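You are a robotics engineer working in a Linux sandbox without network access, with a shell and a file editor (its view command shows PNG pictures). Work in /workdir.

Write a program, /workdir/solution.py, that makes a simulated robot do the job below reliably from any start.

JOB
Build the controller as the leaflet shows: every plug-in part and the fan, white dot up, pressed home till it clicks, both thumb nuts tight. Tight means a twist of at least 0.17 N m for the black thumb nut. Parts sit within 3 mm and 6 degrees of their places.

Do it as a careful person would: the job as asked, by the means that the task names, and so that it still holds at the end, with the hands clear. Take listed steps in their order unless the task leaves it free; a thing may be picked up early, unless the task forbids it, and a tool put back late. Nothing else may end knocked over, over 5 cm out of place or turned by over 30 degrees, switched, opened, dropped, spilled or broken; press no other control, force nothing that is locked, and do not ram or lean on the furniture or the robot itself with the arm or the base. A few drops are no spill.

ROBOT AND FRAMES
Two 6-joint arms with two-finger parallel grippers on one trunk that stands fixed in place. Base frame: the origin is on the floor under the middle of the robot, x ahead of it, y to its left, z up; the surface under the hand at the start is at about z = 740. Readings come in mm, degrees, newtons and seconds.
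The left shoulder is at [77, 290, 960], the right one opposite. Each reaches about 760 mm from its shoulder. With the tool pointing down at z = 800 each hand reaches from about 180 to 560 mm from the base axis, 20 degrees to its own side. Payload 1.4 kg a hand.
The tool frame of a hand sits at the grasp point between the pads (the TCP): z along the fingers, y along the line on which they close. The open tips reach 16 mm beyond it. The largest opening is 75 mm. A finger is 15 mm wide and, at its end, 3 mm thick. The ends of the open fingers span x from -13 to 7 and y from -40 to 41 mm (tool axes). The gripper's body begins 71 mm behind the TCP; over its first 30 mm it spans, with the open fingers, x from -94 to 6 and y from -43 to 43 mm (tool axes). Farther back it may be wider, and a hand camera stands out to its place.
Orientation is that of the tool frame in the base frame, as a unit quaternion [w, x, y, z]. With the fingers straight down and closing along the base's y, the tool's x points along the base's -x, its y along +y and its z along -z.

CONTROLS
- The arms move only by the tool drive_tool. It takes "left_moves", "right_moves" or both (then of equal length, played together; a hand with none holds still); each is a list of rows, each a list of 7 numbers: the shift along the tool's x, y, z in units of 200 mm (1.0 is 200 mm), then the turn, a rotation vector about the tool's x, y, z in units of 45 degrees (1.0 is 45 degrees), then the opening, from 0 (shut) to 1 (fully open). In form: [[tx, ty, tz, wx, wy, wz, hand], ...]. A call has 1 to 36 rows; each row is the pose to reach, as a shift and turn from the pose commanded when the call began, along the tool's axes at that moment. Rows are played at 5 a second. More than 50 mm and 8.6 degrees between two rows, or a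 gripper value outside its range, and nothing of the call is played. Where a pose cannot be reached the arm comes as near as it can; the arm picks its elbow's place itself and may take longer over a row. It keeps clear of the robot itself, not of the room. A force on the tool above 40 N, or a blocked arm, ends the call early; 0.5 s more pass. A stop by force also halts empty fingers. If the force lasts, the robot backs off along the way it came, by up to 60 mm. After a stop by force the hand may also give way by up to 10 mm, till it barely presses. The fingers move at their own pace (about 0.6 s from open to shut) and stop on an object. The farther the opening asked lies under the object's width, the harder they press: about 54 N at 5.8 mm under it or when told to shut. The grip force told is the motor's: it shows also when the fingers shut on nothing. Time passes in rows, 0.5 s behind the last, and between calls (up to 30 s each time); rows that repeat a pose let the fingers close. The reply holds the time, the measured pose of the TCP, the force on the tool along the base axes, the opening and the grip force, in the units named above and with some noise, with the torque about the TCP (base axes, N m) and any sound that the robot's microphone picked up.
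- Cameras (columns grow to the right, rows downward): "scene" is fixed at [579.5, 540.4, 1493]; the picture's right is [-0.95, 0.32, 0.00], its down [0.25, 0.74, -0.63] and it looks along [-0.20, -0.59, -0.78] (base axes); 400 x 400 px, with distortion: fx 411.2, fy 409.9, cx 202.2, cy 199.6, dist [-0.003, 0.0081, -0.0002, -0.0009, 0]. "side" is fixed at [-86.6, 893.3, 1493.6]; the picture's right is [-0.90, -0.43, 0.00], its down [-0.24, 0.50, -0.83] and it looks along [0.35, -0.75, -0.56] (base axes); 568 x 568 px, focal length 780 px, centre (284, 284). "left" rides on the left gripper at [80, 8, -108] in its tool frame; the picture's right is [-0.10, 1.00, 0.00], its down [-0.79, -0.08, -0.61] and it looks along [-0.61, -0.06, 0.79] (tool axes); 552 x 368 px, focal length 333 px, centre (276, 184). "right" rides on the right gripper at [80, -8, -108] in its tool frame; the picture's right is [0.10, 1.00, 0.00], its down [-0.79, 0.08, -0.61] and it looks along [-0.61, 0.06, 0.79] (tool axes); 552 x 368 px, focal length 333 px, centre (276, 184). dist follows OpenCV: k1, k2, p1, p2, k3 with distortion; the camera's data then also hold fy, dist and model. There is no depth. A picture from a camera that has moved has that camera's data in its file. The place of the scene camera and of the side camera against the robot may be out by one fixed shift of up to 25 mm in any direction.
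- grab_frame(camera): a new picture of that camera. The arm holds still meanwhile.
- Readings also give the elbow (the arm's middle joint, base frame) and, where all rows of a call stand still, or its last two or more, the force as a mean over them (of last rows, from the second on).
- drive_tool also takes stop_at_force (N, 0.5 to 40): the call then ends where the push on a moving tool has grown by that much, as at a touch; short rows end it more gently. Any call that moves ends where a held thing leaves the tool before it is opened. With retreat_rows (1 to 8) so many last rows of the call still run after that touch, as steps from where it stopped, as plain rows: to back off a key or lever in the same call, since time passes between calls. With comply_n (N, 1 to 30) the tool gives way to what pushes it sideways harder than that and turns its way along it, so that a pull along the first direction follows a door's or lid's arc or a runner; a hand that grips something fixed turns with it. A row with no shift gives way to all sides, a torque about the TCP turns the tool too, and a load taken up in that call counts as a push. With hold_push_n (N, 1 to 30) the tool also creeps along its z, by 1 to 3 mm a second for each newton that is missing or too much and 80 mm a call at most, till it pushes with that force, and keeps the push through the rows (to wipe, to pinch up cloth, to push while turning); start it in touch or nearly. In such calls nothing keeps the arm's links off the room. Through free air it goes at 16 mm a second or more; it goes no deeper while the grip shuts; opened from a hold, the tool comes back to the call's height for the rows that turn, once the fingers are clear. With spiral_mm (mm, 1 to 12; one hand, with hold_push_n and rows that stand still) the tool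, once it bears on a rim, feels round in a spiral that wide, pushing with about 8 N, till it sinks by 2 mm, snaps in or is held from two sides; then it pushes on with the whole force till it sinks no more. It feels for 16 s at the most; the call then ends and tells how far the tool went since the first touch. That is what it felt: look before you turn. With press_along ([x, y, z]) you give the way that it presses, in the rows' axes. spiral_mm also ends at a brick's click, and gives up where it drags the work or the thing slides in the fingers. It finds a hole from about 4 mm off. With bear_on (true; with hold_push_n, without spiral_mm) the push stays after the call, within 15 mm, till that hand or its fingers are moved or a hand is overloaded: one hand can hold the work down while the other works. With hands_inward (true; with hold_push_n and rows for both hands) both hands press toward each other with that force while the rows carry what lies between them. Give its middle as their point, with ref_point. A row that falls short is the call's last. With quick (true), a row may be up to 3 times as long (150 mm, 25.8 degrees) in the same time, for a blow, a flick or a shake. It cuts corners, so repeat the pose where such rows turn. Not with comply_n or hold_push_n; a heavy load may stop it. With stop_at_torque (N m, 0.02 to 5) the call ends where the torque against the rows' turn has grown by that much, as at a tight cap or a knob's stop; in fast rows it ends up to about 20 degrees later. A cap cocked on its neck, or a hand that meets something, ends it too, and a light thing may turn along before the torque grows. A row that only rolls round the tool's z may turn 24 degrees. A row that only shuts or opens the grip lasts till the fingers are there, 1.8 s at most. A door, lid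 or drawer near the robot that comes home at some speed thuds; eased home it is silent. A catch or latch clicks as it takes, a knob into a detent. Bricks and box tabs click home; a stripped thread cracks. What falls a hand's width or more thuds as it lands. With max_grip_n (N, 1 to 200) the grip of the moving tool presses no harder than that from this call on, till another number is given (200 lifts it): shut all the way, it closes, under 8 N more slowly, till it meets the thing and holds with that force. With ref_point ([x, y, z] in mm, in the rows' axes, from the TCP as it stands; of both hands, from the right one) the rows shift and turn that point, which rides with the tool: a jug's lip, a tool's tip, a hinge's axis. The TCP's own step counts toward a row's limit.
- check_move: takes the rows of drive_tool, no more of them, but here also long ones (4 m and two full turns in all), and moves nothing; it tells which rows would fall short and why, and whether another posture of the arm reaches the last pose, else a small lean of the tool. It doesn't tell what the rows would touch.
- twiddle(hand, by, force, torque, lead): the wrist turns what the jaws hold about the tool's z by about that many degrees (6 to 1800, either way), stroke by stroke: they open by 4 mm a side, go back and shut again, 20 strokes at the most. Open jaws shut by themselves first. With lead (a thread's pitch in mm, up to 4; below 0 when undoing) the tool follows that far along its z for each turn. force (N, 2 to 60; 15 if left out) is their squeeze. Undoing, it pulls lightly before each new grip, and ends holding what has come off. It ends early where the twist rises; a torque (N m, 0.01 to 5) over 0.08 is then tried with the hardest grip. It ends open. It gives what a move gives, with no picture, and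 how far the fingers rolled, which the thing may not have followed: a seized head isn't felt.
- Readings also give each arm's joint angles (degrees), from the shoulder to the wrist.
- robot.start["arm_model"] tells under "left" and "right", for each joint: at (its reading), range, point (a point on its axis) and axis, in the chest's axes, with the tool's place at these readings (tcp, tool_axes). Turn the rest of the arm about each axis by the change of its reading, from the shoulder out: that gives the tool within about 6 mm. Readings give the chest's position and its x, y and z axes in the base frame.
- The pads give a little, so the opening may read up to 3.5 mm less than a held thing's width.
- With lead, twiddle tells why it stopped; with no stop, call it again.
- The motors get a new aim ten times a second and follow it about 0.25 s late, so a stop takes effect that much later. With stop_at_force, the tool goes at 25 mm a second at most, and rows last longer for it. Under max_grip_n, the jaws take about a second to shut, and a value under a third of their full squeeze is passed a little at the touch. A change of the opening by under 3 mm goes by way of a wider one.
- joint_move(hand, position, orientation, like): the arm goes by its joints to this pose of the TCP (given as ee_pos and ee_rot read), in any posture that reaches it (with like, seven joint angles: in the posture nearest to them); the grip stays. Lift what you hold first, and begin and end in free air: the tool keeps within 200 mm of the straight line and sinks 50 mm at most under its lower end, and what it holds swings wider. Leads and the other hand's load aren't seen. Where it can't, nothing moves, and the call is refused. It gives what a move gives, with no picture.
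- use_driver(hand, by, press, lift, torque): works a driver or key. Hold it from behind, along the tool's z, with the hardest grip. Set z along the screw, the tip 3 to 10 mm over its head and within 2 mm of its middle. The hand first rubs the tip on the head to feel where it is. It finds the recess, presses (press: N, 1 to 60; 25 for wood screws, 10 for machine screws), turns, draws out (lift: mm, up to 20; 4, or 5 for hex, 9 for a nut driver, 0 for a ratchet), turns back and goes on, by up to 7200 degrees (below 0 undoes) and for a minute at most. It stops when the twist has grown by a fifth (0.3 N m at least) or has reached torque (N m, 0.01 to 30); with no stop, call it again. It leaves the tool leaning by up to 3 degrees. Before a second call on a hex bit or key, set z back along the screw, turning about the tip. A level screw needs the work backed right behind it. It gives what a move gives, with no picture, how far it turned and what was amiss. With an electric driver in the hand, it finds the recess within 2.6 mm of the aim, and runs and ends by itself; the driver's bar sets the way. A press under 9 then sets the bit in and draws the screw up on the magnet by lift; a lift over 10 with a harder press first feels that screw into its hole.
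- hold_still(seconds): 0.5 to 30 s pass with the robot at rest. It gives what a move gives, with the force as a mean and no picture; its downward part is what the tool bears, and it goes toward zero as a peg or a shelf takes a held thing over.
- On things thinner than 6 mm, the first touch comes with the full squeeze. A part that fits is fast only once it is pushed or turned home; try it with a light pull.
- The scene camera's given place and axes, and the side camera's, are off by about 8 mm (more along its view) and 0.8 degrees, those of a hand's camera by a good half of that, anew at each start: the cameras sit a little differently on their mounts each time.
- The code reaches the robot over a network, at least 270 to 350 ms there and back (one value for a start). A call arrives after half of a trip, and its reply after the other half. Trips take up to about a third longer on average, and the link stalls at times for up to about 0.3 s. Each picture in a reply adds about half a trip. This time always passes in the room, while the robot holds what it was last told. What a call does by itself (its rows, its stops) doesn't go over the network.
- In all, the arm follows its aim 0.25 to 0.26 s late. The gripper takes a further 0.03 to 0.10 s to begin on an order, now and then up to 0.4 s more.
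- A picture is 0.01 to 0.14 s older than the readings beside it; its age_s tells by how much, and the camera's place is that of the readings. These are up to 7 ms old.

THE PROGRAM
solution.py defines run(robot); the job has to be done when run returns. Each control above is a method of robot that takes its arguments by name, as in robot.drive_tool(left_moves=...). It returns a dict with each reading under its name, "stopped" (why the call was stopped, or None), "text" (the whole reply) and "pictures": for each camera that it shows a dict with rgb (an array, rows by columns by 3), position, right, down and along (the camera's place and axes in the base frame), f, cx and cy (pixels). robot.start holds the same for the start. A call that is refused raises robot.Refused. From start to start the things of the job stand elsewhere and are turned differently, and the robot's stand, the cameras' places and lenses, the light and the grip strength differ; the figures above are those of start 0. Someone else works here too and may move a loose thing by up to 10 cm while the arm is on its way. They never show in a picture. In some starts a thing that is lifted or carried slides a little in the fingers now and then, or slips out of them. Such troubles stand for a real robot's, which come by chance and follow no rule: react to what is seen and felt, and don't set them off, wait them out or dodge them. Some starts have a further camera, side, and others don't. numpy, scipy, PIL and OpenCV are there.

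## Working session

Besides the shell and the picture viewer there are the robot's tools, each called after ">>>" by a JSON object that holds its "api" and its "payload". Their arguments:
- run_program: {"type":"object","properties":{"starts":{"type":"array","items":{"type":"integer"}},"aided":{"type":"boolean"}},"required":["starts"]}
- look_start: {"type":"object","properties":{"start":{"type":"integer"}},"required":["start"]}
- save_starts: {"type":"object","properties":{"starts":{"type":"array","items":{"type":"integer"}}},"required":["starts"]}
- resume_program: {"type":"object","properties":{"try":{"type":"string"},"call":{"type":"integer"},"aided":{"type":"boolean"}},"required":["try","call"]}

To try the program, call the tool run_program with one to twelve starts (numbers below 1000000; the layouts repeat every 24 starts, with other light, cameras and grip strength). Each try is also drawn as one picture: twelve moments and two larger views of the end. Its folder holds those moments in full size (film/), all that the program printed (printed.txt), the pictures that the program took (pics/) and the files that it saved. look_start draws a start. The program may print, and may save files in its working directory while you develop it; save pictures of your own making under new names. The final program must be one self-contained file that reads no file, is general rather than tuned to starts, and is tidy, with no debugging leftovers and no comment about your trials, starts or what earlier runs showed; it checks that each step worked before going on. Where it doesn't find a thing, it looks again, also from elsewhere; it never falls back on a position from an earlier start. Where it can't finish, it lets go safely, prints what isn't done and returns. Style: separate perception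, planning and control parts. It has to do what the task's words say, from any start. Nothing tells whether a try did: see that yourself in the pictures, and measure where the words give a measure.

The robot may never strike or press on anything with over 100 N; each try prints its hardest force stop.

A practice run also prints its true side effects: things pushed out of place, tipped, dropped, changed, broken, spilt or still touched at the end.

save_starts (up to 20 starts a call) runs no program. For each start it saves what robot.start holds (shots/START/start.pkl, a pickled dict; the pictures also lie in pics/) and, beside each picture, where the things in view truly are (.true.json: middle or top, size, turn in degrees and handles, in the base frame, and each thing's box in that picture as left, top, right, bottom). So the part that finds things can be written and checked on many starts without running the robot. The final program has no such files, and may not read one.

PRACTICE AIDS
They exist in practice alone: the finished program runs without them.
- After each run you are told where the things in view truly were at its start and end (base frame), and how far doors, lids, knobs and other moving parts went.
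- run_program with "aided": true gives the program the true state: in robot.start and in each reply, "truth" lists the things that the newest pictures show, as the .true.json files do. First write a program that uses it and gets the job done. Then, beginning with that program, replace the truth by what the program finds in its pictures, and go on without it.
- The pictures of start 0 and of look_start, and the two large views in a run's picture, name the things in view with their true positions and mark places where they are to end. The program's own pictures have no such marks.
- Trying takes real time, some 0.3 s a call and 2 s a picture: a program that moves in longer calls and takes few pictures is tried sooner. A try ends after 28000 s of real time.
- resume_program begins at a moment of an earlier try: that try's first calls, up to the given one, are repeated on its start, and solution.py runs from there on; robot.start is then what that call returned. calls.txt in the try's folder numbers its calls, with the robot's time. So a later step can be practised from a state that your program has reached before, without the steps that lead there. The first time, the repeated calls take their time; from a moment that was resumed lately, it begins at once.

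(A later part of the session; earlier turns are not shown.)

```bash
cd /workdir/dev; cat src/00_head.py src/60_planning.py
```

```text
"""Builds the sorter controller as its leaflet shows.

Layout of this file: geometry, the arms' kinematics, shapes of the things, perception, planning, control, the job.
Lengths are in mm and angles in degrees; a pose is a 4 x 4 matrix.
"""
import functools
import itertools
import re

import cv2
import numpy as np


# ======================================================================================================================
# Planning
# ======================================================================================================================

HOVER = 40.0
FINGER_PLAY = 4.0
# Hands on their way keep above this, for things that may have been put down unseen.
LOW_AIR = Shape([box(500, 0, 700, 1200, TABLE_TOP, TABLE_TOP + 30, OTHER)])


class Step:
    """A thing is to sit at `seat` in its parent's frame. It meets the posts or its socket when it is `rim` above that.

    If it seems to be more than `play` too high, it has caught on something, such as the shoulder of a post.
    A `loose` thing is only slipped over the posts, so that no click or twist tells that it is in its place."""

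    def __init__(self, name, parent, seat, play=4.0):
        self.kind, self.parent, self.seat, self.play = KINDS[name], parent, shift(*seat), play
        self.on_posts, self.screwed = parent == 'base' and name != 'fan', name == 'nut'
        self.loose = self.on_posts and not self.screwed
        self.rim = POST_TOP - seat[2] - self.kind.shape.low[2] if self.on_posts else SOCKET_HEIGHT - 1

    def goal(self, world):
        return world.frame(self.parent) @ self.seat

    def is_begun(self, world, thing):
        """Whether the thing is a nut on its post, which must not be pulled at."""
        return self.screwed and np.linalg.norm((thing.middle - self.goal(world)[:3, 3])[:2]) < 9

    def is_met(self, world, thing):
        """Whether the thing is seen in its place. The more often it has been put there, the more the pictures may be off."""
        off, corners = inv(self.goal(world)) @ thing.pose, thing.shape.corners
        rise = np.abs(apply(off, corners) - corners)[:, 2].max()
        return np.linalg.norm(off[:2, 3]) < 2.8 and rise < self.play + 0.5 * max(len(thing.failures) - 1, 0)


BOARD_LEVEL = STANDOFF + BOARD_THICKNESS
BRIDGE_LEVEL = BOARD_LEVEL + SPACER_LENGTH + BRIDGE_THICKNESS
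LEAFLET = [Step('board', 'base', (0, 0, BOARD_LEVEL)),
           *[Step(name, 'board', (x, y, 1)) for name, x, y in SOCKETS],
           *[Step('spacer', 'base', (x, y, BOARD_LEVEL)) for x, y in POSTS],
           Step('bridge', 'base', (0, POSTS[0][1], BRIDGE_LEVEL), play=2.2),
           *[Step('nut', 'base', (x, y, BRIDGE_LEVEL)) for x, y in POSTS],
           Step('fan', 'base', (0, POSTS[0][1], BRIDGE_LEVEL + 1))]


def clearance(shape, poses, obstacles, enough=15.0):
    """How far a shape at each of the poses stays from the table and the obstacles, as far as that is under `enough`."""
    corners, backward = apply_each(poses, shape.corners), np.linalg.inv(poses)
    least = np.minimum(corners[..., 2].min(1) - TABLE_TOP, enough)
    for other, T in obstacles:
        near = shape.distance(apply_each(backward, apply(T, [other.middle])))[:, 0] < other.radius + enough
        near &= least > -5
        if near.any():
            points = apply(T, other.points)
            least[near] = np.minimum(least[near], other.distance(apply(inv(T), corners[near])).min(1))
            for solid, own in zip(shape.solids, np.split(corners[near], shape.first_corner[1:], 1)):
                inside = ((points > own.min((0, 1)) - enough) & (points < own.max((0, 1)) + enough)).all(1)
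                if inside.any():
                    planes = (np.array(solid.planes) * [1, 1, 1, -1] @ backward[near]).astype(np.float32)
                    gaps = planes[..., :3] @ points[inside].T.astype(np.float32) + planes[..., 3:]
                    least[near] = np.minimum(least[near], gaps.max(1).min(1))
    return least


def hand_room(opening, play, tools, obstacles):
    """The clearance of the fingers, or less if the body is close to anything: so far from the aim, places are less certain."""
    return np.minimum(clearance(finger_shape(opening, play), tools, obstacles, 6), (clearance(HAND_BODY, tools, obstacles, 13) - 4) / 1.5)


def raised(tools, height):
    """Tool poses drawn back upward, in the plane of the fingers."""
    closing = tools[..., :3, 1]
    above = tools.copy()
    above[..., :3, 3] += unit(UP - closing * closing[..., 2:]) * height
    return above


def tools_round(target, point, pitches, rolls):
    """Tool poses of all headings and many leans that bring a point of the tool to the target."""
    turns = [rz(yaw) @ rx(roll) @ ry(pitch) @ DOWN for yaw in range(-180, 180, 20) for pitch in pitches for roll in rolls]
    return np.array([pose(R, target - R @ point) for R in turns])


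class Grasps:
    """The ways to pinch a kind of thing: the tool's `poses` in the thing's frame, the `widths`, and how poor each is.

    Grasps with the same rotation form a group, for which its leader stands in rough reckonings."""

    def __init__(self, kind):
        found = []
        for axes, x, y, length, width, bottom, top in kind.holds:
            middle, size = np.array([x, y, (bottom + top) / 2]), np.array([length, width, top - bottom])
            for axis, sign in itertools.product(axes, (1, -1) if len(kind.symmetries) == 1 else (1,)):
                found += [(T, width, flaw + 0.7 * (axis == kind.weak_axis))
                          for T, width, flaw in self.round_block(kind.shape, middle, size, sign * np.eye(3)['xy'.index(axis)])]
        self.poses, self.widths, self.flaws = (np.array(column) for column in zip(*sorted(found, key=lambda grasp: grasp[2])))
        rotations = np.round(self.poses[:, :3, :3].reshape(-1, 9) * 100).astype(int)
        _, self.leaders, self.groups = np.unique(rotations, axis=0, return_index=True, return_inverse=True)

    @staticmethod
    def round_block(shape, middle, size, closing):
        width, face_size = abs(closing @ size), size * (1 - np.abs(closing))
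        cells = (np.arange(24) + 0.5) / 24 - 0.5
        face = middle + np.array([[u, u, v] for u in cells for v in cells]) * face_size
        cell_area = face_size[:2].sum() * face_size[2] / len(face)
        poses, flaws = [], []
        for pitch in range(-180, 180, 5):
            R = np.array([np.cross(closing, -UP), closing, -UP]).T @ ry(pitch)
            x, _, z = (face @ R).T
            for depth, aside in itertools.product((4.5, 7, 10, 14), (0, -3, 3)):
                behind = z.min() + depth - z
                across = x - x[behind > 0].mean() - aside
                padded = (behind > 1) & (across < 5.5) & (across > -3.5 - 0.85 * behind)
                if padded.sum() * cell_area > 7:
                    poses.append(pose(R, R @ [x[behind > 0].mean() + aside, middle @ closing, z.min() + depth - 16]))
                    lever = np.linalg.norm((face[padded].mean(0) - middle)[:2])
                    flaws.append(3 / np.sqrt(padded.sum() * cell_area / 4) + 0.015 * lever ** 2 + 0.01 * aside ** 2)
        fingers = hand_shape(width + 0.6)

        def free(tools):
            return np.minimum(fingers.distance(apply_each(np.linalg.inv(tools), shape.points)).min(1),
                              shape.distance(apply_each(tools, fingers.corners)).min(1)) > 0.2

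        flaws = flaws + 0.4 * ~free(np.array(poses) @ shift(z=3))
        return [(T, width, flaw) for T, flaw, ok in zip(poses, flaws, free(np.array(poses))) if ok]


grasps_of = functools.lru_cache(None)(Grasps)


@functools.lru_cache(64)
def above_ground(kind, up):
    """Which grasps, under each symmetry, come from above when `up` (in the thing's frame) points upward."""
    grasps, up = grasps_of(kind), np.array(up)
    ups = np.einsum('j,sgjk->sgk', up, (kind.symmetries[:, None] @ grasps.poses)[..., :3, :])
    lowest = (ups[..., :3] @ hand_shape(16).corners.T).min(-1) + ups[..., 3] - (kind.shape.corners @ up).min()
    return (ups[..., 2] < -0.4) & (np.abs(ups[..., 1]) < 0.75), lowest > 0.5


class Stop:
    """A pose at which a thing is taken up or set down, with the cost of doing so by each hand with each grasp.

    The costs are rough until it is checked. If the thing truly lies `askew` to the pose, the fingers need more `play`."""

    def __init__(self, world, thing, T, rise=HOVER, askew=0.0):
        self.world, self.thing, self.pose, self.rise, self.checked = world, thing, T, rise, False
        self.grasps, self.askew, self.play = grasps_of(thing.kind), askew, FINGER_PLAY + round(askew / 8)
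        self.upright = T[2, 2] > (0 if thing.kind.large else 0.997) and not askew
        self.usable, clear = above_ground(thing.kind, tuple(T[2, :3].round(3)))
        rough = self.posture_costs(self.tools(self.grasps.leaders))[..., self.grasps.groups.ravel()]
        self.costs = np.where(self.usable & clear, rough, np.inf)

    def tools(self, which=slice(None)):
        return (self.pose @ self.thing.kind.symmetries)[:, None] @ self.grasps.poses[which]

    def posture_costs(self, tools):
        strains = [np.maximum(strain(arm.joints_for(tools)), strain(arm.joints_for(raised(tools, self.rise)))) for arm in self.world.arms.values()]
        return (1.5 * np.array(strains) + 2 * (1 + tools[..., 2, 2])).astype(np.float32)

    def check(self):
        """Reckons each grasp, with the cost of coming close to the things around, and of being like one that has failed."""
        tools, obstacles = self.tools(), self.world.obstacles([self.thing])
        self.costs[:], self.checked = np.inf, True
        self.costs[:, self.usable] = self.posture_costs(tools[self.usable])
        for width in np.unique(self.grasps.widths):
            which = np.isfinite(self.costs).any(0) & (self.grasps.widths == width)
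            if which.any():
                room = hand_room(width, self.play, tools[which], obstacles)
                self.costs[:, which] += np.where(room > -2.5, 3 * np.exp(-room / 1.5), np.inf)
        for hand, tool in self.thing.failures:
            alike = (tools[..., :3, :3] * tool[:3, :3]).sum((-1, -2)) > 1 + 2 * np.cos(20 * RAD)
            self.costs[HANDS.index(hand)] += 1.5 * (alike & (np.linalg.norm(tools[..., :3, 3] - tool[:3, 3], axis=-1) < 30))
        return self

    def best(self):
        return self.costs.min(1) + self.askew / 6

    def turn(self, k, grasp):
        """The thing's own symmetry under which this hand has this grasp best."""
        return self.thing.kind.symmetries[self.costs[k, :, grasp].argmin()]


class Transfer:
    """One carry: the tool takes the thing at thing.pose @ approach and brings it to target @ leave @ grasp.

    `take` and `leave` are the thing's own symmetries under which the grasp is meant. `risk` is the cost of taking it."""

    def __init__(self, start, end, k, grasp, final):
        self.thing, self.hand, self.final, self.target = start.thing, HANDS[k], final, end.pose
        self.grasp, self.width = start.grasps.poses[grasp], start.grasps.widths[grasp]
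        self.opening, self.widest = self.width + 2 * start.play, self.width + (2 if final else 3.5) + start.askew / 4
        self.take, self.leave = start.turn(k, grasp), end.turn(k, grasp)
        self.approach = inv(self.thing.pose) @ start.pose @ self.take @ self.grasp
        self.risk = start.best()[k, grasp] + start.grasps.flaws[grasp]


class Way:
    """A straight line between two postures, bowed by `bends`: one row for its first half and one for its second.

    `lack` is by how much the hand or its load comes too close to something."""

    # What each bend does to the joints: lean the arm back, fold it, pitch the hand, turn the arm, swing the hand, roll it.
    BENDS = np.array([[0, -1, 0, 1, 0, 0], [0, 0, 1, -1, 0, 0], *np.eye(6)[[3, 0, 4, 5]]])
    SHARES = np.linspace(0, 1, 61)[:, None]

    def __init__(self, world, hand, start, end, opening, bends):
        load, obstacles, share = world.load_of(hand), world.obstacles() + [(LOW_AIR, np.eye(4))], self.SHARES
        bow = np.abs(np.sin(np.pi * share)) ** 0.6 * np.c_[1 - share, share] @ bends @ self.BENDS
        self.joints = np.clip(start + share * (end - start) + bow, np.min([JOINT_LOW, start, end], 0), np.max([JOINT_HIGH, start, end], 0))
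        self.bends, self.tools = bends, np.array([world.arms[hand].true_pose(joints) for joints in self.joints])
        room = clearance(hand_shape(round(opening), 3), self.tools, obstacles, 25)
        if load:
            room = np.minimum(room, clearance(load.shape, self.tools @ load.grip, obstacles, 25))
        from_start, to_end = (np.linalg.norm(self.tools[:, :3, 3] - self.tools[k, :3, 3], axis=1) for k in (0, -1))
        lacks = np.minimum(22, np.minimum(room[0] - 2 + 0.2 * from_start, room[-1] - 2 + 0.2 * to_end)) - room
        self.lack = lacks.max()
        self.cost = self.lack + np.maximum(lacks, 0).mean() + 0.02 * np.linalg.norm(bends)

    def postures(self):
        steps = [twist(inv(a) @ b) for a, b in zip(self.tools, self.tools[1:])]
        progress = np.cumsum([0] + [max(np.linalg.norm(s[:3]) / 38, np.linalg.norm(s[3:]) / 7.5, 1e-6) for s in steps])
        marks = np.linspace(0, progress[-1], int(progress[-1]) + 2)[1:]
        return np.array([np.interp(marks, progress, column) for column in self.joints.T]).T


class Planner:
    REGRASP_COST = 3.0

    def __init__(self, world):
        self.world = world

    def transfer(self, thing, step):
        """The first carry on the cheapest way to the step's goal, which may lead over free spots; None if there is no way.

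        The last carry sets out from an upright thing, so that its tilt in the fingers is known."""
        end = Stop(self.world, thing, step.goal(self.world), step.rim + 18).check()
        flaws, start = end.grasps.flaws.astype(np.float32), self.start(thing)
        finishing = end.best() + flaws + (self.screwing_costs(end) if step.screwed else 0)
        direct = start.best() + flaws + finishing + (0 if start.upright else np.inf)
        if direct.min() > self.REGRASP_COST + 2.5:
            askew = [] if thing.kind.large else list(itertools.product((0, 16, -16, 30, -30), repeat=2))[1:]
            starts = [start] + [self.start(thing, roll, yaw) for roll, yaw in askew]
            taking = np.array([start.best() for start in starts])
            cost, stop, k, grasp = self.detour(self.way_stations(thing), taking.min(0) + flaws, finishing, flaws)
            if cost < direct.min():
                return Transfer(starts[taking[:, k, grasp].argmin()], stop, k, grasp, False)
        return Transfer(start, end, *np.unravel_index(direct.argmin(), direct.shape), True) if np.isfinite(direct.min()) else None

    def start(self, thing, roll=0, yaw=0):
        """The thing as a hand takes it to lie that comes askew by these angles; the pads will turn it into line.

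        One that rests roughly on a side is taken to lie flat on it, for setting it down anew would not make it flatter."""
        frames = (thing.pose @ thing.kind.symmetries)[:, :3, :3]
        side = max([*frames[:, :, 0], *-frames[:, :, 0], *frames[:, :, 1], *-frames[:, :, 1], -frames[0, :, 2]], key=lambda normal: normal[2])
        R = rot(roll * unit(thing.middle * [1, 1, 0]) + yaw * UP) @ (turn_onto(side, UP) if angle_between(side, UP) < 20 else np.eye(3))
        return Stop(self.world, thing, about(R, thing.middle) @ thing.pose, askew=np.linalg.norm(rotvec(R))).check()

    @staticmethod
    def screwing_costs(end):
        """A nut is best held straight and by its middle, and by the hand that can turn it farthest."""
        poses, roll = end.grasps.poses, np.isfinite(end.costs).mean(1)
        lean = np.arccos(np.clip(-poses[:, 2, 2], -1, 1)) / RAD
        centred = np.linalg.norm(poses[:, :2, 3] + 11 * poses[:, :2, 2], axis=1) < 2
        return np.where(centred & (lean < 21) & (roll > 0.2), 12 * (0.63 - roll) + np.sqrt(lean) / 2, np.inf)

    def detour(self, stops, taking, finishing, flaws):
        """The cheapest way over one to four of the stops: its cost, and the stop, hand and grasp of its first carry."""
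        costs = np.array([stop.best() for stop in stops], np.float32).reshape((-1,) + taking.shape)
        as_last = np.array([0 if stop.upright else np.inf for stop in stops], np.float32)
        while stops:
            onward, rests = [finishing], []
            for penalty in (as_last, 0, 0, 0):
                rests.append((costs + (flaws + onward[-1])).min((1, 2)) + self.REGRASP_COST + penalty)
                onward.append((costs + rests[-1][:, None, None]).min(0))
            totals = [(taking + cost).min() for cost in onward[1:]]
            if not np.isfinite(min(totals)):
                break
            way, here = [], taking
            for level in range(int(np.argmin(totals)), -1, -1):
                k, grasp = np.unravel_index((here + onward[level + 1]).argmin(), here.shape)
                index = (costs[:, k, grasp] + rests[level]).argmin()
                way.append((index, k, grasp))
                here = costs[index] + flaws
            unchecked = {index for index, _, _ in way if not stops[index].checked}
            if not unchecked:
                return (min(totals), stops[way[0][0]], *way[0][1:])
            for index in unchecked:
                costs[index] = stops[index].check().best()
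        return np.inf, None, None, None

    def way_stations(self, thing):
        """Ways to set a thing down for a new grip: upright, and also on its side or its head if it lies so or worse."""
        kind = thing.kind
        yaws = np.arange(0, 360 / len(kind.symmetries), 30)
        turns = [rz(yaw) for yaw in yaws]
        if thing.pose[2, 2] < 0.7:
            sides = [rx(90)] if len(kind.symmetries) > 2 else [rx(90), rx(-90) if len(kind.symmetries) == 1 else ry(90)]
            turns += [rz(yaw) @ side for side in sides for yaw in range(0, 360, 45)]
        if thing.pose[2, 2] < -0.7:
            turns += [rz(yaw) @ rx(180) for yaw in yaws]
        return [Stop(self.world, thing, resting(thing.shape, R, *spot)) for spot in self.free_spots(thing) for R in turns]

    def free_spots(self, thing, count=8):
        """Spots (x, y, ground) in easy reach, some way apart, with room around them."""
        world, radius = self.world, thing.shape.radius
        grid = np.array(list(itertools.product(range(330, 570, 10), range(-400, 401, 10))))
        spots = np.c_[grid, world.ground(grid)]
        room = np.where(np.abs(world.inside_mat(spots)) > 0.8 * radius + 4, radius + 40, 0)
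        for shape, T in world.obstacles([thing]) + world.rests:
            for solid in shape.solids:
                corners = apply(T, solid.corners)
                if corners[:, 2].max() > TABLE_TOP + MAT_THICKNESS + 2:
                    outline = cv2.convexHull(corners[:, :2].astype(np.float32))
                    room = np.minimum(room, [-cv2.pointPolygonTest(outline, spot, True) for spot in grid.tolist()])
        far = np.sort([np.linalg.norm(grid - SHOULDER[hand][:2], axis=1) for hand in HANDS], 0)
        merit = np.where(room > radius + 8, room - 0.06 * np.maximum(far[1] - 480, 0) - 0.2 * np.maximum(far[0] - 450, 0), -np.inf)
        chosen = []
        while len(chosen) < count and np.isfinite(merit.max()):
            chosen.append(spots[merit.argmax()])
            merit[np.linalg.norm(spots - chosen[-1], axis=1) < 80] = -np.inf
        return chosen

    def viewpoint(self, target, distance, earlier, prefer):
        """A hand and tool pose that show the target above the fingertips, from another side than the `earlier` cameras."""
        obstacles, choices = self.world.obstacles(), []
        for hand, arm in self.world.arms.items():
            ray = arm.eye[:3, :3] @ unit([0, -0.27, 1])
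            tools = tools_round(target, arm.eye[:3, 3] + distance * ray, range(-50, 31, 10), (-20, 0, 20))
            sight = tools[:, :3, :3] @ ray
            cost = strain(arm.joints_for(tools)) + ((np.arccos(-sight[:, 2]) / RAD - 28) / 22) ** 2 + 0.5 * (hand != prefer)
            for camera in earlier:
                cost += 2 * np.exp(-(np.arccos(np.clip(sight @ unit(target - camera[:3, 3]), -1, 1)) / RAD / 28) ** 2)
            some = np.flatnonzero(np.isfinite(cost))
            if len(some):
                room = clearance(hand_shape(FULL_OPENING / 2, FULL_OPENING / 4), tools[some], obstacles + [(LOW_AIR, np.eye(4))], 25)
                line = target - sight[some, None] * np.arange(20, distance, 4)[:, None]
                hidden = np.min([shape.distance(apply(inv(T), line)).min(1) for shape, T in obstacles], 0) < 5
                choices += [(cost[k] + 1.5 * h + 3 * (r < 24), hand, tools[k]) for k, r, h in zip(some, room, hidden) if r > 12]
        if not choices and distance < 350:
            return self.viewpoint(target, distance + 40, earlier, prefer)
        return min(choices, key=lambda choice: choice[0])[1:] if choices else (None, None)

    def drag(self, thing):
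        """For a small thing that is hard to take: a hand, its pose with the fingertips on the thing, and a move to a better place."""
        world, obstacles, lying = self.world, self.world.obstacles([thing]), self.start(thing).pose
        corners, shares = apply(thing.pose, thing.shape.corners), np.linspace(0.25, 1.25, 5)[:, None]
        top = np.r_[corners[corners[:, 2] > corners[:, 2].max() - 2, :2].mean(0), corners[:, 2].max()]

        def is_free(move):
            path = np.array([shift(*point + 3 * UP) for point in shares * move]) @ thing.pose
            return clearance(thing.shape, path, obstacles, 2).min() > 1 and world.ground((top + 1.4 * move)[:2]) > corners[:, 2].min() - 4

        def cost_after(move):
            stop = Stop(world, thing, shift(*move) @ lying).check()
            reach = min(np.linalg.norm(top + move - shoulder) for shoulder in SHOULDER.values())
            return min((stop.best() + stop.grasps.flaws).min(), 20) + abs(reach - 450) / 20

        moves = filter(is_free, (length * rz(heading)[0] for heading in range(0, 360, 20) for length in (18, 28, 40)))
        best, move = min(((cost_after(move), move) for move in moves), key=lambda entry: entry[0], default=(np.inf, None))
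        if best > cost_after(np.zeros(3)) - 0.8:
            return None
        tools, choices = tools_round(top, [1, 0, 16], range(-70, 21, 10), range(-60, 61, 10)), []
        tools[:, 2, 3] += top[2] - apply_each(tools, finger_shape(0).corners)[..., 2].min(1)
        for hand, arm in world.arms.items():
            ends = np.array([raised(tools, HOVER), tools, shift(*move) @ tools])
            cost = strain(arm.joints_for(ends)).max(0) + 2 * (1 + tools[:, 2, 2])
            some = np.flatnonzero(np.isfinite(cost))
            if len(some):
                room = np.min([hand_room(0, 0, end[some], obstacles) for end in ends[1:]], 0)
                choices += [(cost[k] + 3 * np.exp(-r / 3), hand, tools[k]) for k, r in zip(some, room) if r > 1]
        return (*min(choices, key=lambda choice: choice[0])[1:], move) if choices else None

    def suits(self, hand, thing, T, width, room=-3.5):
        """Whether the hand can bring the thing to T as it holds it now."""
        tools = (T @ inv(thing.grip))[None]
        clear = hand_room(round(width), FINGER_PLAY, tools, self.world.obstacles())[0] > room
        return clear and np.isfinite(strain(self.world.arms[hand].joints_for(tools))[0])

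    def landing(self, hand, thing, T, tool, width):
        """The pose nearest to T at which the hand can set the thing down as it holds it now; at worst it is turned like `tool`."""
        middle, ground = apply(T, thing.shape.middle), apply(T, thing.shape.corners)[:, 2].min()
        poses = [resting(thing.shape, blend(T, tool @ thing.grip, share)[:3, :3], *middle[:2], ground) for share in np.linspace(0, 1, 5)]
        return next((P for P in poses if self.suits(hand, thing, P, width, -0.5)), poses[-1])

    def roll_range(self, hand, thing, T):
        """The widest span of turns about its axis through which the hand can take the thing at T: (lowest, highest)."""
        yaws = np.arange(-360, 360, 5.0)
        tools = np.array([T @ pose(rz(yaw)) @ inv(thing.grip) for yaw in yaws])
        usable = np.isfinite(strain(self.world.arms[hand].joints_for(tools)))
        usable &= clearance(hand_shape(25, FINGER_PLAY), tools, self.world.fixtures, 20) > 15
        spans = [span for span in np.split(np.arange(len(yaws)), np.flatnonzero(np.diff(usable)) + 1) if usable[span[0]]]
        span = max(spans, key=len, default=[0])
        return yaws[span[0]] + 5, yaws[span[-1]] - 5

    def route(self, hand, start, end, opening):
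        """Postures from start to end, close enough together for the robot, that bow round whatever is in the way."""
        way, best = functools.partial(Way, self.world, hand, start, end, opening), None
        for lean, fold in ((0, 0), (4, 0), (8, 0), (13, 0), (19, 4), (26, 10), (34, 20)):
            arch = way(np.array([[lean, fold, 0, 0, 0, 0]] * 2))
            best = arch if best is None or arch.lack < best.lack else best
            if arch.lack <= 0:
                break
        for size, half, bend in itertools.product((20, 20, 10, 10, 5), ((1, 1), (1, 0), (0, 1)), np.eye(6)):
            if best.lack > 3:
                best = min(best, *[way(best.bends + sign * size * np.outer(half, bend)) for sign in (1, -1)], key=lambda way: way.cost)
        return best.postures()
```

```bash
cd /workdir/dev; cat src/50_world.py src/55_finder.py
```

```text
# ======================================================================================================================
# Perception: what is known of the arms and the things
# ======================================================================================================================

class Thing:
    """A thing lies free, rides in a `hand` (at `grip` in the tool frame) or is built onto a `parent` (at `seat`)."""

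    def __init__(self, kind, T):
        self.kind, self.shape, self.pose = kind, kind.shape, T
        self.rows = self.hand = self.grip = self.grip_doubt = self.parent = None
        self.seat = np.eye(4)
        self.confirmed = self.built_in = False
        self.misses, self.failures = 0, []

    @property
    def middle(self):
        return apply(self.pose, self.shape.middle)


class World:
    """One Kalman filter over the errors of both arms and the poses of the things."""

    MEASURING_FLOOR = spread(0.15, 0.15, 0.2, 0.05, 0.05, 0.03)

    def __init__(self):
        self.arms = {hand: ArmModel(hand) for hand in HANDS}
        n = len(ArmModel.SIGMAS)
        self.arm_rows = {hand: np.arange(n) + k * n for k, hand in enumerate(HANDS)}
        self.cov = np.diag(np.tile(ArmModel.SIGMAS, 2) ** 2)
        self.last_joints = {hand: SQUARE_POSTURE for hand in HANDS}
        self.things, self.fixtures, self.rests = [], [(TRUNK, np.eye(4))], []

    def of_kind(self, name):
        return [thing for thing in self.things if thing.kind.name == name]

    def load_of(self, hand):
        return next((thing for thing in self.things if thing.hand == hand), None)

    def one(self, name):
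        return next(iter(self.of_kind(name)), None)

    def lacks(self, kind):
        return len(self.of_kind(kind.name)) < kind.count

    def assembly(self):
        """The base and the plates that are built onto it, from the bottom up."""
        return self.of_kind('base') + [thing for name in ('board', 'bridge') for thing in self.of_kind(name) if thing.built_in]

    def frame(self, name):
        """The pose of a plate of the assembly. That of the base is taken from all plates that are seen on it."""
        own, plates = self.one(name).pose, [plate for plate in self.assembly() if plate.confirmed]
        if name != 'base' or not plates:
            return own
        return own @ untwist(np.mean([twist(inv(own) @ plate.pose @ inv(plate.seat)) for plate in plates], 0))

    def obstacles(self, without=()):
        things = [(SPACER_BERTH if thing.kind.name == 'spacer' and not thing.built_in else thing.shape, thing.pose)
                  for thing in self.things if not thing.hand and thing not in without]
        return things + self.fixtures + [(MAT, holders.pose) for holders in self.of_kind('holders')]

    def inside_mat(self, points):
        """How far each point lies inside the mat's edge."""
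        local, edge = apply(inv(self.one('holders').pose), points)[..., :2], MAT.solids[0].corners[:, :2]
        return np.minimum(local - edge.min(0), edge.max(0) - local).min(-1)

    def ground(self, xy):
        """The height of the surface at each place: of the table, the mat, the base, the board or the bridge."""
        height = np.full(np.shape(xy)[:-1], TABLE_TOP, np.float32)
        plates = [(thing.shape, thing.pose) for thing in self.things if thing.kind.name in ('base', 'board', 'bridge') and not thing.hand]
        for shape, T in [(MAT, self.one('holders').pose)] + plates:
            local, corners = (xy - T[:2, 3]) @ T[:2, :2], shape.solids[0].corners[:, :2]
            height = np.maximum(height, np.float32(T[2, 3]) * ((local > corners.min(0)) & (local < corners.max(0))).all(-1))
        return height

    def put(self, thing, T, doubt):
        """Takes a thing to lie free at T, whatever was known of it."""
        if thing.rows is None:
            thing.rows = np.arange(6) + len(self.cov)
            self.cov = np.pad(self.cov, (0, 6))
        if thing not in self.things:
            self.things.append(thing)
        thing.pose, thing.hand, thing.parent, thing.confirmed, thing.misses = T, None, None, False, 0
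        self.cov[thing.rows] = self.cov[:, thing.rows] = 0
        self.loosen(thing, doubt)
        return thing

    def forget(self, thing):
        thing.hand = None
        if thing in self.things:
            self.things.remove(thing)

    def loosen(self, thing, doubt):
        self.cov[np.ix_(thing.rows, thing.rows)] += doubt

    def take(self, thing, hand, found, planned):
        """A hand has shut on a thing that it `found` at this pose. The pads have drawn it into line, as was `planned`."""
        middle = apply(found, thing.shape.middle)
        middle[1] = apply(planned, thing.shape.middle)[1]
        R = turn_onto(found[:3, :3] @ planned[1, :3], [0, 1, 0]) @ found[:3, :3]
        thing.hand, thing.grip = hand, pose(R, middle - R @ thing.shape.middle)
        thing.grip_doubt = spread(1, 0.4, 0.9, 0.6, 1 if thing.kind.large else 0.5, 0.8, frame=thing.grip)

    def build_in(self, thing, parent, seat):
        """A plate stays a landmark of its own; a small thing goes with its parent from now on."""
        thing.built_in = True
        thing.seat = min(seat @ thing.kind.symmetries, key=lambda turned: abs(wrap(yaw_of(parent.pose @ turned) - yaw_of(thing.pose))))
        if not thing.kind.large:
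            thing.parent, thing.pose = parent, parent.pose @ thing.seat

    def correct(self, change):
        for hand, arm in self.arms.items():
            arm.errors += change[self.arm_rows[hand]]
        for thing in self.things:
            thing.pose = thing.pose @ untwist(change[thing.rows])
        for thing in self.things:
            if thing.parent:
                thing.pose = thing.parent.pose @ thing.seat

    def pin(self, thing, axis, change, sigma):
        """Takes in that one number of a thing's twist has to change by so much."""
        column = self.cov[:, thing.rows[axis]].copy()
        gain = column / (column[thing.rows[axis]] + sigma ** 2)
        self.correct(gain * change)
        self.cov -= np.outer(gain, column)

    def note_move(self, hand, joints):
        """The passing errors of an arm fade as its posture changes, and each joint that moves may take up its play."""
        moved, self.last_joints[hand] = np.abs(joints - self.last_joints[hand]), joints
        rows, kept = self.arm_rows[hand][ArmModel.PASSING], np.exp(-np.linalg.norm(moved) / 70)
        self.arms[hand].errors[ArmModel.PASSING] *= kept
        self.cov[rows] *= kept
        self.cov[:, rows] *= kept
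        self.cov[rows, rows] += (1 - kept ** 2) * ArmModel.SIGMAS[ArmModel.PASSING] ** 2 + (0.02 + 0.05 * np.minimum(moved, 1)) ** 2

    def camera(self, picture):
        arm = self.arms[picture.hand]
        return arm.true_pose(picture.joints) @ arm.eye

    def around(self, picture, camera, thing, T):
        """The other things that overlap this one in the picture; for one that lies on the table, also the mat."""
        def bearing(shape, P):
            ray = apply(inv(camera) @ P, shape.middle)
            return unit(ray), np.arcsin(min(shape.radius / np.linalg.norm(ray), 1)) / RAD
        ray, size = bearing(thing.shape, T)
        others = [(other, *bearing(other.shape, other.pose)) for other in self.things if other is not thing and not other.hand]
        found = [(other.shape, other.pose) for other, ray_2, size_2 in others if angle_between(ray, ray_2) < size + size_2]
        if not thing.kind.large and apply(T, thing.shape.corners)[:, 2].min() < TABLE_TOP + MAT_THICKNESS / 2:
            found += [(MAT, holders.pose) for holders in self.of_kind('holders')]
        return [(shape, inv(camera) @ P) for shape, P in found]

    def measure(self, picture, thing, extra_doubt=None, guess=None):
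        """Fits a free thing to the picture and, if that works, corrects all that is known. Returns the fit."""
        arm, camera = self.arms[picture.hand], self.camera(picture)
        J = np.zeros((6, len(self.cov)))
        J[:, thing.rows] = np.eye(6)
        J[:, self.arm_rows[picture.hand]] = -adjoint(inv(thing.pose) @ camera @ inv(arm.eye)) @ arm.jacobian(picture.joints)
        doubt = J @ self.cov @ J.T + (0 if extra_doubt is None else extra_doubt)
        prior = doubt + self.MEASURING_FLOOR
        fit = Fit(picture, thing.shape, inv(camera) @ thing.pose, prior, self.around(picture, camera, thing, thing.pose), guess)
        if fit.good():
            if extra_doubt is not None:
                self.loosen(thing, extra_doubt)
            gain = self.cov @ J.T @ np.linalg.inv(prior)
            self.correct(gain @ fit.twist)
            self.cov -= gain @ (prior - np.linalg.inv(np.linalg.inv(prior) + fit.information)) @ gain.T
            self.cov = (self.cov + self.cov.T) / 2
        return fit

    def measure_load(self, picture, thing, fingers):
        """Fits a held thing. It may have slid down in the fingers; a large one may also have swung."""
        arm, fits, to_thing = self.arms[picture.hand], [], adjoint(inv(thing.grip) @ shift(z=10))
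        to_camera, fall = inv(arm.eye), np.r_[arm.true_pose(picture.joints)[2, :3] * [4, 0, 4], 0, 0, 0]
        creep, swing = (0.7, 10) if thing.kind.large else (0.2, 1.5)
        for slip, handicap in ((spread(0.3, 0.1, 0.3, 0.1, creep, 0.2), 0), (spread(1.8, 0.5, 1.8, 1, swing, 2) + np.outer(fall, fall), 0.1)):
            prior = thing.grip_doubt + to_thing @ slip @ to_thing.T
            fit = Fit(picture, thing.shape, to_camera @ thing.grip, prior, [(fingers, to_camera)])
            fits.append((fit.support - 0.006 * fit.surprise - handicap, fit, prior))
            if fit.good(0.75) and fit.surprise < 12:
                break
        _, fit, prior = max(fits, key=lambda entry: entry[0])
        if fit.good():
            thing.grip, thing.grip_doubt = inv(to_camera) @ fit.pose, np.linalg.inv(np.linalg.inv(prior) + fit.information)
        return fit

    def observe(self, picture):
        """Takes in a picture. Marks which of the things in view it confirms, and returns their fits."""
        hand, fits = picture.hand, {}
        to_camera, load = inv(self.arms[hand].eye), self.load_of(hand)
        fingers = Shape(finger_solids(picture.opening))
        self.note_move(hand, picture.joints)
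        picture.cover(GRIPPER_FRONT, to_camera)
        if load:
            fits[load] = self.measure_load(picture, load, fingers)
            picture.cover(load.shape, to_camera @ load.grip)
        picture.cover(fingers, to_camera)
        for thing in sorted(self.things, key=lambda t: self.nearness(picture, t), reverse=True):
            if not thing.hand and not thing.parent and self.nearness(picture, thing) > 0:
                fit = self.measure(picture, thing)
                if fit.seen > 30 and not fit.good():
                    fit = self.measure(picture, thing, spread(5, 5, 0.2, 0.2, 0.2, 3 if thing.kind.large else 10, frame=thing.pose))
                fits[thing] = fit
        for thing, fit in fits.items():
            thing.confirmed = fit.good()
            thing.misses = 0 if thing.confirmed else thing.misses + (fit.seen > 70 and fit.support < 0.25)
        picture.camera = self.camera(picture)
        return fits

    def nearness(self, picture, thing):
        """How large a thing shows in the picture; 0 if too little of it is there to be of use."""
        points = apply(inv(self.camera(picture)) @ thing.pose, thing.shape.points)
        share = np.mean(picture.shows(picture.project(points)) & (points[:, 2] > 40))
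        size = thing.shape.radius * picture.f / max(points[:, 2].mean(), 40)
        return share * size if share > (0.25 if thing.kind.large else 0.7) and size > 12 else 0.0


# ======================================================================================================================
# Perception: finding the things
# ======================================================================================================================

class Sighting:
    """A pose at which pictures may show a thing. From a `merit` of 1 on they show it clearly."""

    def __init__(self, kind, T, merit):
        self.pose, self.middle, self.merit, self.clear = T, apply(T, kind.shape.middle), merit, merit >= 1


class Finder:
    """Finds things in pictures and enters them into the world."""

    STANDING = {'holders': MAT_THICKNESS, 'board': MAT_THICKNESS + REST_HEIGHT, 'base': MAT_THICKNESS, 'bridge': MAT_THICKNESS + REST_HEIGHT}
    FARTHEST = 790

    def __init__(self, world):
        self.world = world

    def single_views(self, pictures, kind, bottom, doubt):
        """Where single pictures show a large thing, the clearest first: (length of outline on edges, picture, pose seen from the camera)."""
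        swept = [(score, picture, T) for picture in pictures
                 for score, T in sweep(TopView([picture], 5), kind.shape, bottom, yaws=(0, 360 / len(kind.symmetries)))]
        found = []
        for _, picture, T in sorted(swept, key=lambda entry: -entry[0])[:7]:
            guesses = [inv(picture.camera) @ T @ pose(rz(turn)) for turn in range(0, 360 // len(kind.symmetries), 180)]
            fit = max((Fit(picture, kind.shape, X, doubt) for X in guesses), key=lambda fit: fit.support)
            if fit.good(0.55):
                found.append(((fit.support - 0.45) * fit.seen * fit.pose[2, 3] / picture.f, picture, fit.pose))
        return sorted(found, key=lambda entry: -entry[0])

    def set_up(self, pictures):
        """Finds the large things, and with them the errors of the arms."""
        world = self.world
        sightings = {name: self.single_views(pictures, KINDS[name], TABLE_TOP + height, spread(6, 6, 20, 4, 4, 4))
                     for name, height in self.STANDING.items()}
        for name, height in self.STANDING.items():
            thing, kind = world.one(name), KINDS[name]
            for _, picture, X in sightings[name]:
                world.note_move(picture.hand, picture.joints)
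                T = world.camera(picture) @ X
                if thing is None:
                    thing = Thing(kind, T)
                    world.put(thing, resting(kind.shape, rz(yaw_of(T)), *thing.middle[:2], TABLE_TOP + height),
                              spread(40, 40, 0.2 if name == 'holders' else 6, 0.15, 0.15, 8))
                turn = min(kind.symmetries, key=lambda turn: abs(wrap(yaw_of(T @ turn) - yaw_of(thing.pose))))
                world.measure(picture, thing, guess=X @ turn)
        if any(world.lacks(KINDS[name]) for name in self.STANDING):
            return False
        world.rests = [(thing.shape, thing.pose) for thing in world.of_kind('board') + world.of_kind('bridge')]
        for thing in world.things:
            bottom = thing.pose[2, 3] + thing.shape.low[2] - TABLE_TOP
            world.pin(thing, 2, min(np.array([0, MAT_THICKNESS, MAT_THICKNESS + REST_HEIGHT]) - bottom, key=abs), 0.25)
        for picture in pictures:
            world.observe(picture)
        return True

    def relocate(self, pictures, thing):
        """Finds a large thing anew. What is built together with it has moved along."""
        world, kind = self.world, thing.kind
        together = world.assembly() if thing in world.assembly() else []
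        bottom = thing.pose[2, 3] + kind.shape.low[2] if together else TABLE_TOP + MAT_THICKNESS + 4
        for _, picture, X in self.single_views(pictures, kind, bottom, spread(6, 6, 20, 6, 6, 4))[:1]:
            T = picture.camera @ X
            T = min(T @ kind.symmetries, key=lambda turned: abs(wrap(yaw_of(turned) - yaw_of(thing.pose))))
            move = flat(*T[:2, 3], thing.pose[2, 3], yaw_of(T)) @ inv(flat(*thing.pose[:3, 3], yaw_of(thing.pose)))
            for member in together:
                world.put(member, move @ member.pose, spread(3, 3, 0.3, 0.15, 0.15, 1.5))
            if not together:
                world.put(thing, T, spread(3, 3, 4, 2, 2, 1.5))
            return True
        return False

    def find_fixtures(self, pictures):
        """Enters the leaflet, the green cloth and the blue binder as obstacles."""
        view = TopView(pictures, 3)
        view.allowed = view.xy[..., 0] > self.world.one('holders').middle[0] + 100
        self.world.fixtures += [(STAND, T) for _, T in sweep(view, CARD, TABLE_TOP, yaws=(-30, 30))]
        for stuff, height, taper in ((GREEN, 40, 0.6), (BLUE, 330, 1.0)):
            patches = (view.mean([self.unexplained(picture, stuff) for picture in pictures], TABLE_TOP) > 0.4) & self.open_cells(view)
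            patches = cv2.morphologyEx(patches.astype(np.uint8), cv2.MORPH_OPEN, np.ones((7, 7)))
            patches = cv2.dilate(patches, np.ones((7, 7))) if stuff == BLUE else patches
            for contour in cv2.findContours(patches, cv2.RETR_EXTERNAL, cv2.CHAIN_APPROX_SIMPLE)[0]:
                if cv2.contourArea(contour) * view.cell ** 2 > 2600:
                    columns, rows = cv2.approxPolyDP(cv2.convexHull(contour), 1, True)[:, 0].T
                    foot = view.xy[rows, columns]
                    top = foot.mean(0) + taper * (foot - foot.mean(0))
                    solid = Solid([(*p, TABLE_TOP) for p in foot], [(*p, TABLE_TOP + height) for p in top], stuff)
                    self.world.fixtures.append((Shape([solid]), np.eye(4)))

    def open_cells(self, view):
        """The cells that no tall fixture stands on."""
        points = np.dstack([view.xy, np.full(view.xy.shape[:2], TABLE_TOP + 1)])
        return np.all([shape.distance(apply(inv(T), points)) > 0 for shape, T in self.world.fixtures if shape.high[2] - shape.low[2] > 45], 0)

    def unexplained(self, picture, stuff):
        """The picture's likeness to a stuff, but nowhere above 0 where a known thing accounts for it."""
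        alike = (BLACK, HOLE, GREY, METAL, MIRROR) if stuff == BLACK else (stuff,)
        solids = [(apply(thing.pose, solid.corners), solid.stuff) for thing in self.world.things if not thing.hand for solid in thing.shape.solids]
        known = np.zeros(picture.free.shape, np.uint8)
        for corners, own in sorted(solids, key=lambda solid: solid[0][:, 2].max()):
            picture.fill(known, apply(inv(picture.camera), corners), int(own in alike))
        return np.minimum(likeness(picture, stuff), 1 - cv2.dilate(known, np.ones((7, 7))))

    def polish(self, pictures, kind, T, level):
        """Fits a pose to the edges in several pictures. Returns it with the mean share of its outline that lies on edges."""
        upright = level and abs(T[2, 2]) > 0.99
        doubt = spread(2.5, 2.5, 2, *[1 if upright else 8] * 2, 0.01 if kind.round and upright else 8, frame=T)
        centred = adjoint(shift(*kind.shape.middle))
        doubt, sway, supports = centred @ doubt @ centred.T, spread(0.8, 0.8, 0.8, 0.3, 0.3, 0.3), []
        for picture in pictures + pictures[:1]:
            others = self.world.around(picture, picture.camera, Thing(kind, T), T)
            fit = Fit(picture, kind.shape, inv(picture.camera) @ T, doubt + sway, others)
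            supports.append((fit.support - 0.01 * fit.surprise, fit.seen + 1))
            if fit.good(0.35):
                gain = doubt @ np.linalg.inv(doubt + sway)
                T = T @ untwist(gain @ fit.twist)
                doubt = doubt - gain @ (doubt + sway - np.linalg.inv(np.linalg.inv(doubt + sway) + fit.information)) @ gain.T
        supports, weights = zip(*supports[1:])
        return T, np.average(supports, weights=weights)

    @staticmethod
    def dot_first(pictures, kind, T):
        """The pose of a dark thing with a pale dot on its top, turned over if the pictures show that dot on the other side."""
        turned, ring, votes = T @ about(rx(180), kind.shape.middle), np.array([rz(angle)[0] for angle in range(0, 360, 20)]), 0.0
        for picture, (P, sign) in itertools.product(pictures, ((T, 1), (turned, -1))):
            X = inv(picture.camera) @ P @ shift(z=kind.shape.high[2])
            inner, outer = (np.percentile(np.log(sample(picture.smooth, picture.project(apply(X, radius * ring))).mean(1) + 10), share)
                            for radius, share in ((4, 70), (14, 40)))
            votes += sign * max(-unit(X[:3, 3]) @ X[:3, 2] - 0.2, 0) * np.clip(inner - outer - 0.9, -0.9, 0.9)
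        return T if votes >= 0 else turned

    @staticmethod
    def closest(pictures, kind, point):
        """The three pictures that show a thing at the point best."""
        rated = []
        for picture in pictures:
            ring = apply(inv(picture.camera), point + 0.6 * kind.shape.radius * np.vstack([np.eye(3), -np.eye(3)]))
            shown = np.mean(picture.shows(picture.project(ring)))
            if ring[0, 2] > 60 and shown > 0.4:
                rated.append((ring[0, 2] / shown ** 2, picture))
        return [picture for _, picture in sorted(rated, key=lambda entry: entry[0])[:3]]

    def identify(self, pictures, kind, point, leaning):
        """The best sighting of a small thing near the point."""
        pictures, best = self.closest(pictures, kind, point), (-1, resting(kind.shape, np.eye(3), *point[:2], TABLE_TOP), 0)
        if pictures and kind.colour == IVORY:
            return max([Sighting(kind, *best[1:]), *self.tubes(TopView(pictures, 1.2, point[:2], (70, 70)), kind, 1, point)], key=lambda s: s.merit)
        stuffs = set(kind.shape.stuff) & {kind.colour, BLACK, WHITE}
        evidence = [{stuff: self.unexplained(picture, stuff) for stuff in stuffs} for picture in pictures]
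        grounds = self.world.ground(point[:2] + 0.7 * kind.shape.radius * np.array([[0, 0], [1, 0], [-1, 0], [0, 1], [0, -1]]))
        guesses = best_attitudes(pictures, evidence, kind, point, (grounds[0], grounds.min()), leaning) if pictures else ()
        for rank, (score, T, level) in enumerate(guesses):
            if best[2] > 1.3 and rank > 5:
                break
            T, support = self.polish(pictures, kind, self.dot_first(pictures, kind, T) if WHITE in stuffs else T, level)
            if not level and 0.3 < support < 0.65:
                T, support = self.polish(pictures, kind, T, level)
            worth = 0.7 * min(score, 0.9) + support + 0.03 * level * (1 + (T[2, 2] > 0.9))
            if worth > best[0]:
                best = worth, T, min(support / 0.48, 0.6 + 5 * score)
        return Sighting(kind, *best[1:])

    def tubes(self, view, kind, count, point=None):
        """Sightings of a pale tube, standing or lying, by its edges alone. A close fit earns faint edges some credit."""
        ground, found = self.world.ground(view.xy), []
        for other in self.world.of_kind(kind.name):
            view.allowed &= np.linalg.norm(view.xy - other.middle[:2], axis=2) > 12
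        if point is not None:
            view.allowed &= np.linalg.norm(view.xy - point[:2], axis=2) < 25
        for tilt, yaws, needed, credit in ((0, (0, 1), 0.27, 0.4), (90, (0, 180), 0.42, 0.2)):
            for score, T in sweep(view, kind.shape, ground, tilt, yaws, count):
                pictures = self.closest(view.pictures, kind, apply(T, kind.shape.middle))
                fitted, support = self.polish(pictures, kind, T, True) if pictures else (T, 0)
                found.append(Sighting(kind, fitted if support > 0.6 else T, max(score / needed, min(support / 0.77, score / needed + credit))))
        return found

    def spots(self, view, kind, count):
        """Places at which the pictures show the colour of a kind of thing."""
        height = self.world.ground(view.xy) + kind.shape.middle[2]
        colour = view.mean([np.maximum(self.unexplained(picture, kind.colour), 0) for picture in view.pictures], height)
        size = kind.shape.radius / view.cell
        disc = cv2.getStructuringElement(cv2.MORPH_ELLIPSE, (2 * round(0.7 * size) + 1,) * 2).astype(np.float32)
        inside, around = cv2.filter2D(colour, -1, disc / disc.sum()), cv2.GaussianBlur(colour, (0, 0), 1.3 * size)
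        score = cv2.GaussianBlur(inside, (0, 0), 0.2 * size) - 1.3 * around - 0.004
        return [np.r_[view.xy[cell], height[cell]] for cell in view.peaks(score, kind.shape.radius, count)]

    def sightings(self, pictures, kind, leaning=False):
        """Where the pictures may show small things of a kind that are not known yet, the clearest first."""
        view, count = TopView(pictures, 1.5 if kind.colour == IVORY else 2.5), kind.count - len(self.world.of_kind(kind.name)) + 2
        view.allowed = self.open_cells(view) & (view.xy[..., 0] < self.FARTHEST)
        if kind.colour == IVORY:
            found = self.tubes(view, kind, count)
        else:
            found = [self.identify(pictures, kind, point, leaning) for point in self.spots(view, kind, count)]
        found.sort(key=lambda sighting: -sighting.merit)
        return [s for k, s in enumerate(found) if all(np.linalg.norm(s.middle - other.middle) > 0.8 * kind.shape.radius for other in found[:k])]

    def could_lean(self, thing, T):
        """Whether a thing at T is close to the mat's edge or to anything else."""
        world, inside = self.world, self.world.inside_mat(apply(T, thing.shape.corners))
        others = [(shape, P) for shape, P in world.obstacles([thing]) + world.rests if shape is not MAT]
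        points = apply(T, thing.shape.points)
        return inside.min() < 12 and inside.max() > -12 or any(shape.distance(apply(inv(P), points)).min() < 6 for shape, P in others)

    def enter(self, thing, sighting, picture=None):
        """Puts a small thing into the world, and ties it to the camera if one has just seen it."""
        T, shape = sighting.pose, thing.shape
        upright = angle_between(T[:3, 2], UP) < (6.5 if self.could_lean(thing, T) else 25)
        if upright:
            T = pose(turn_onto(T[:3, 2], UP) @ T[:3, :3], T[:3, 3])
            T[:3, 3] += sighting.middle - apply(T, shape.middle)
            ground = float(self.world.ground(sighting.middle[:2]))
            T[2, 3] = ground if abs(T[2, 3] - ground) < 3.5 else T[2, 3]
        doubt = spread(2, 2, 0.5, 0.5, 0.5, 0.01 if thing.kind.round else 4) if upright else spread(2, 2, 1.5, 3, 3, 3, frame=T)
        self.world.put(thing, T, doubt)
        if picture:
            self.world.measure(picture, thing)
        return thing
```

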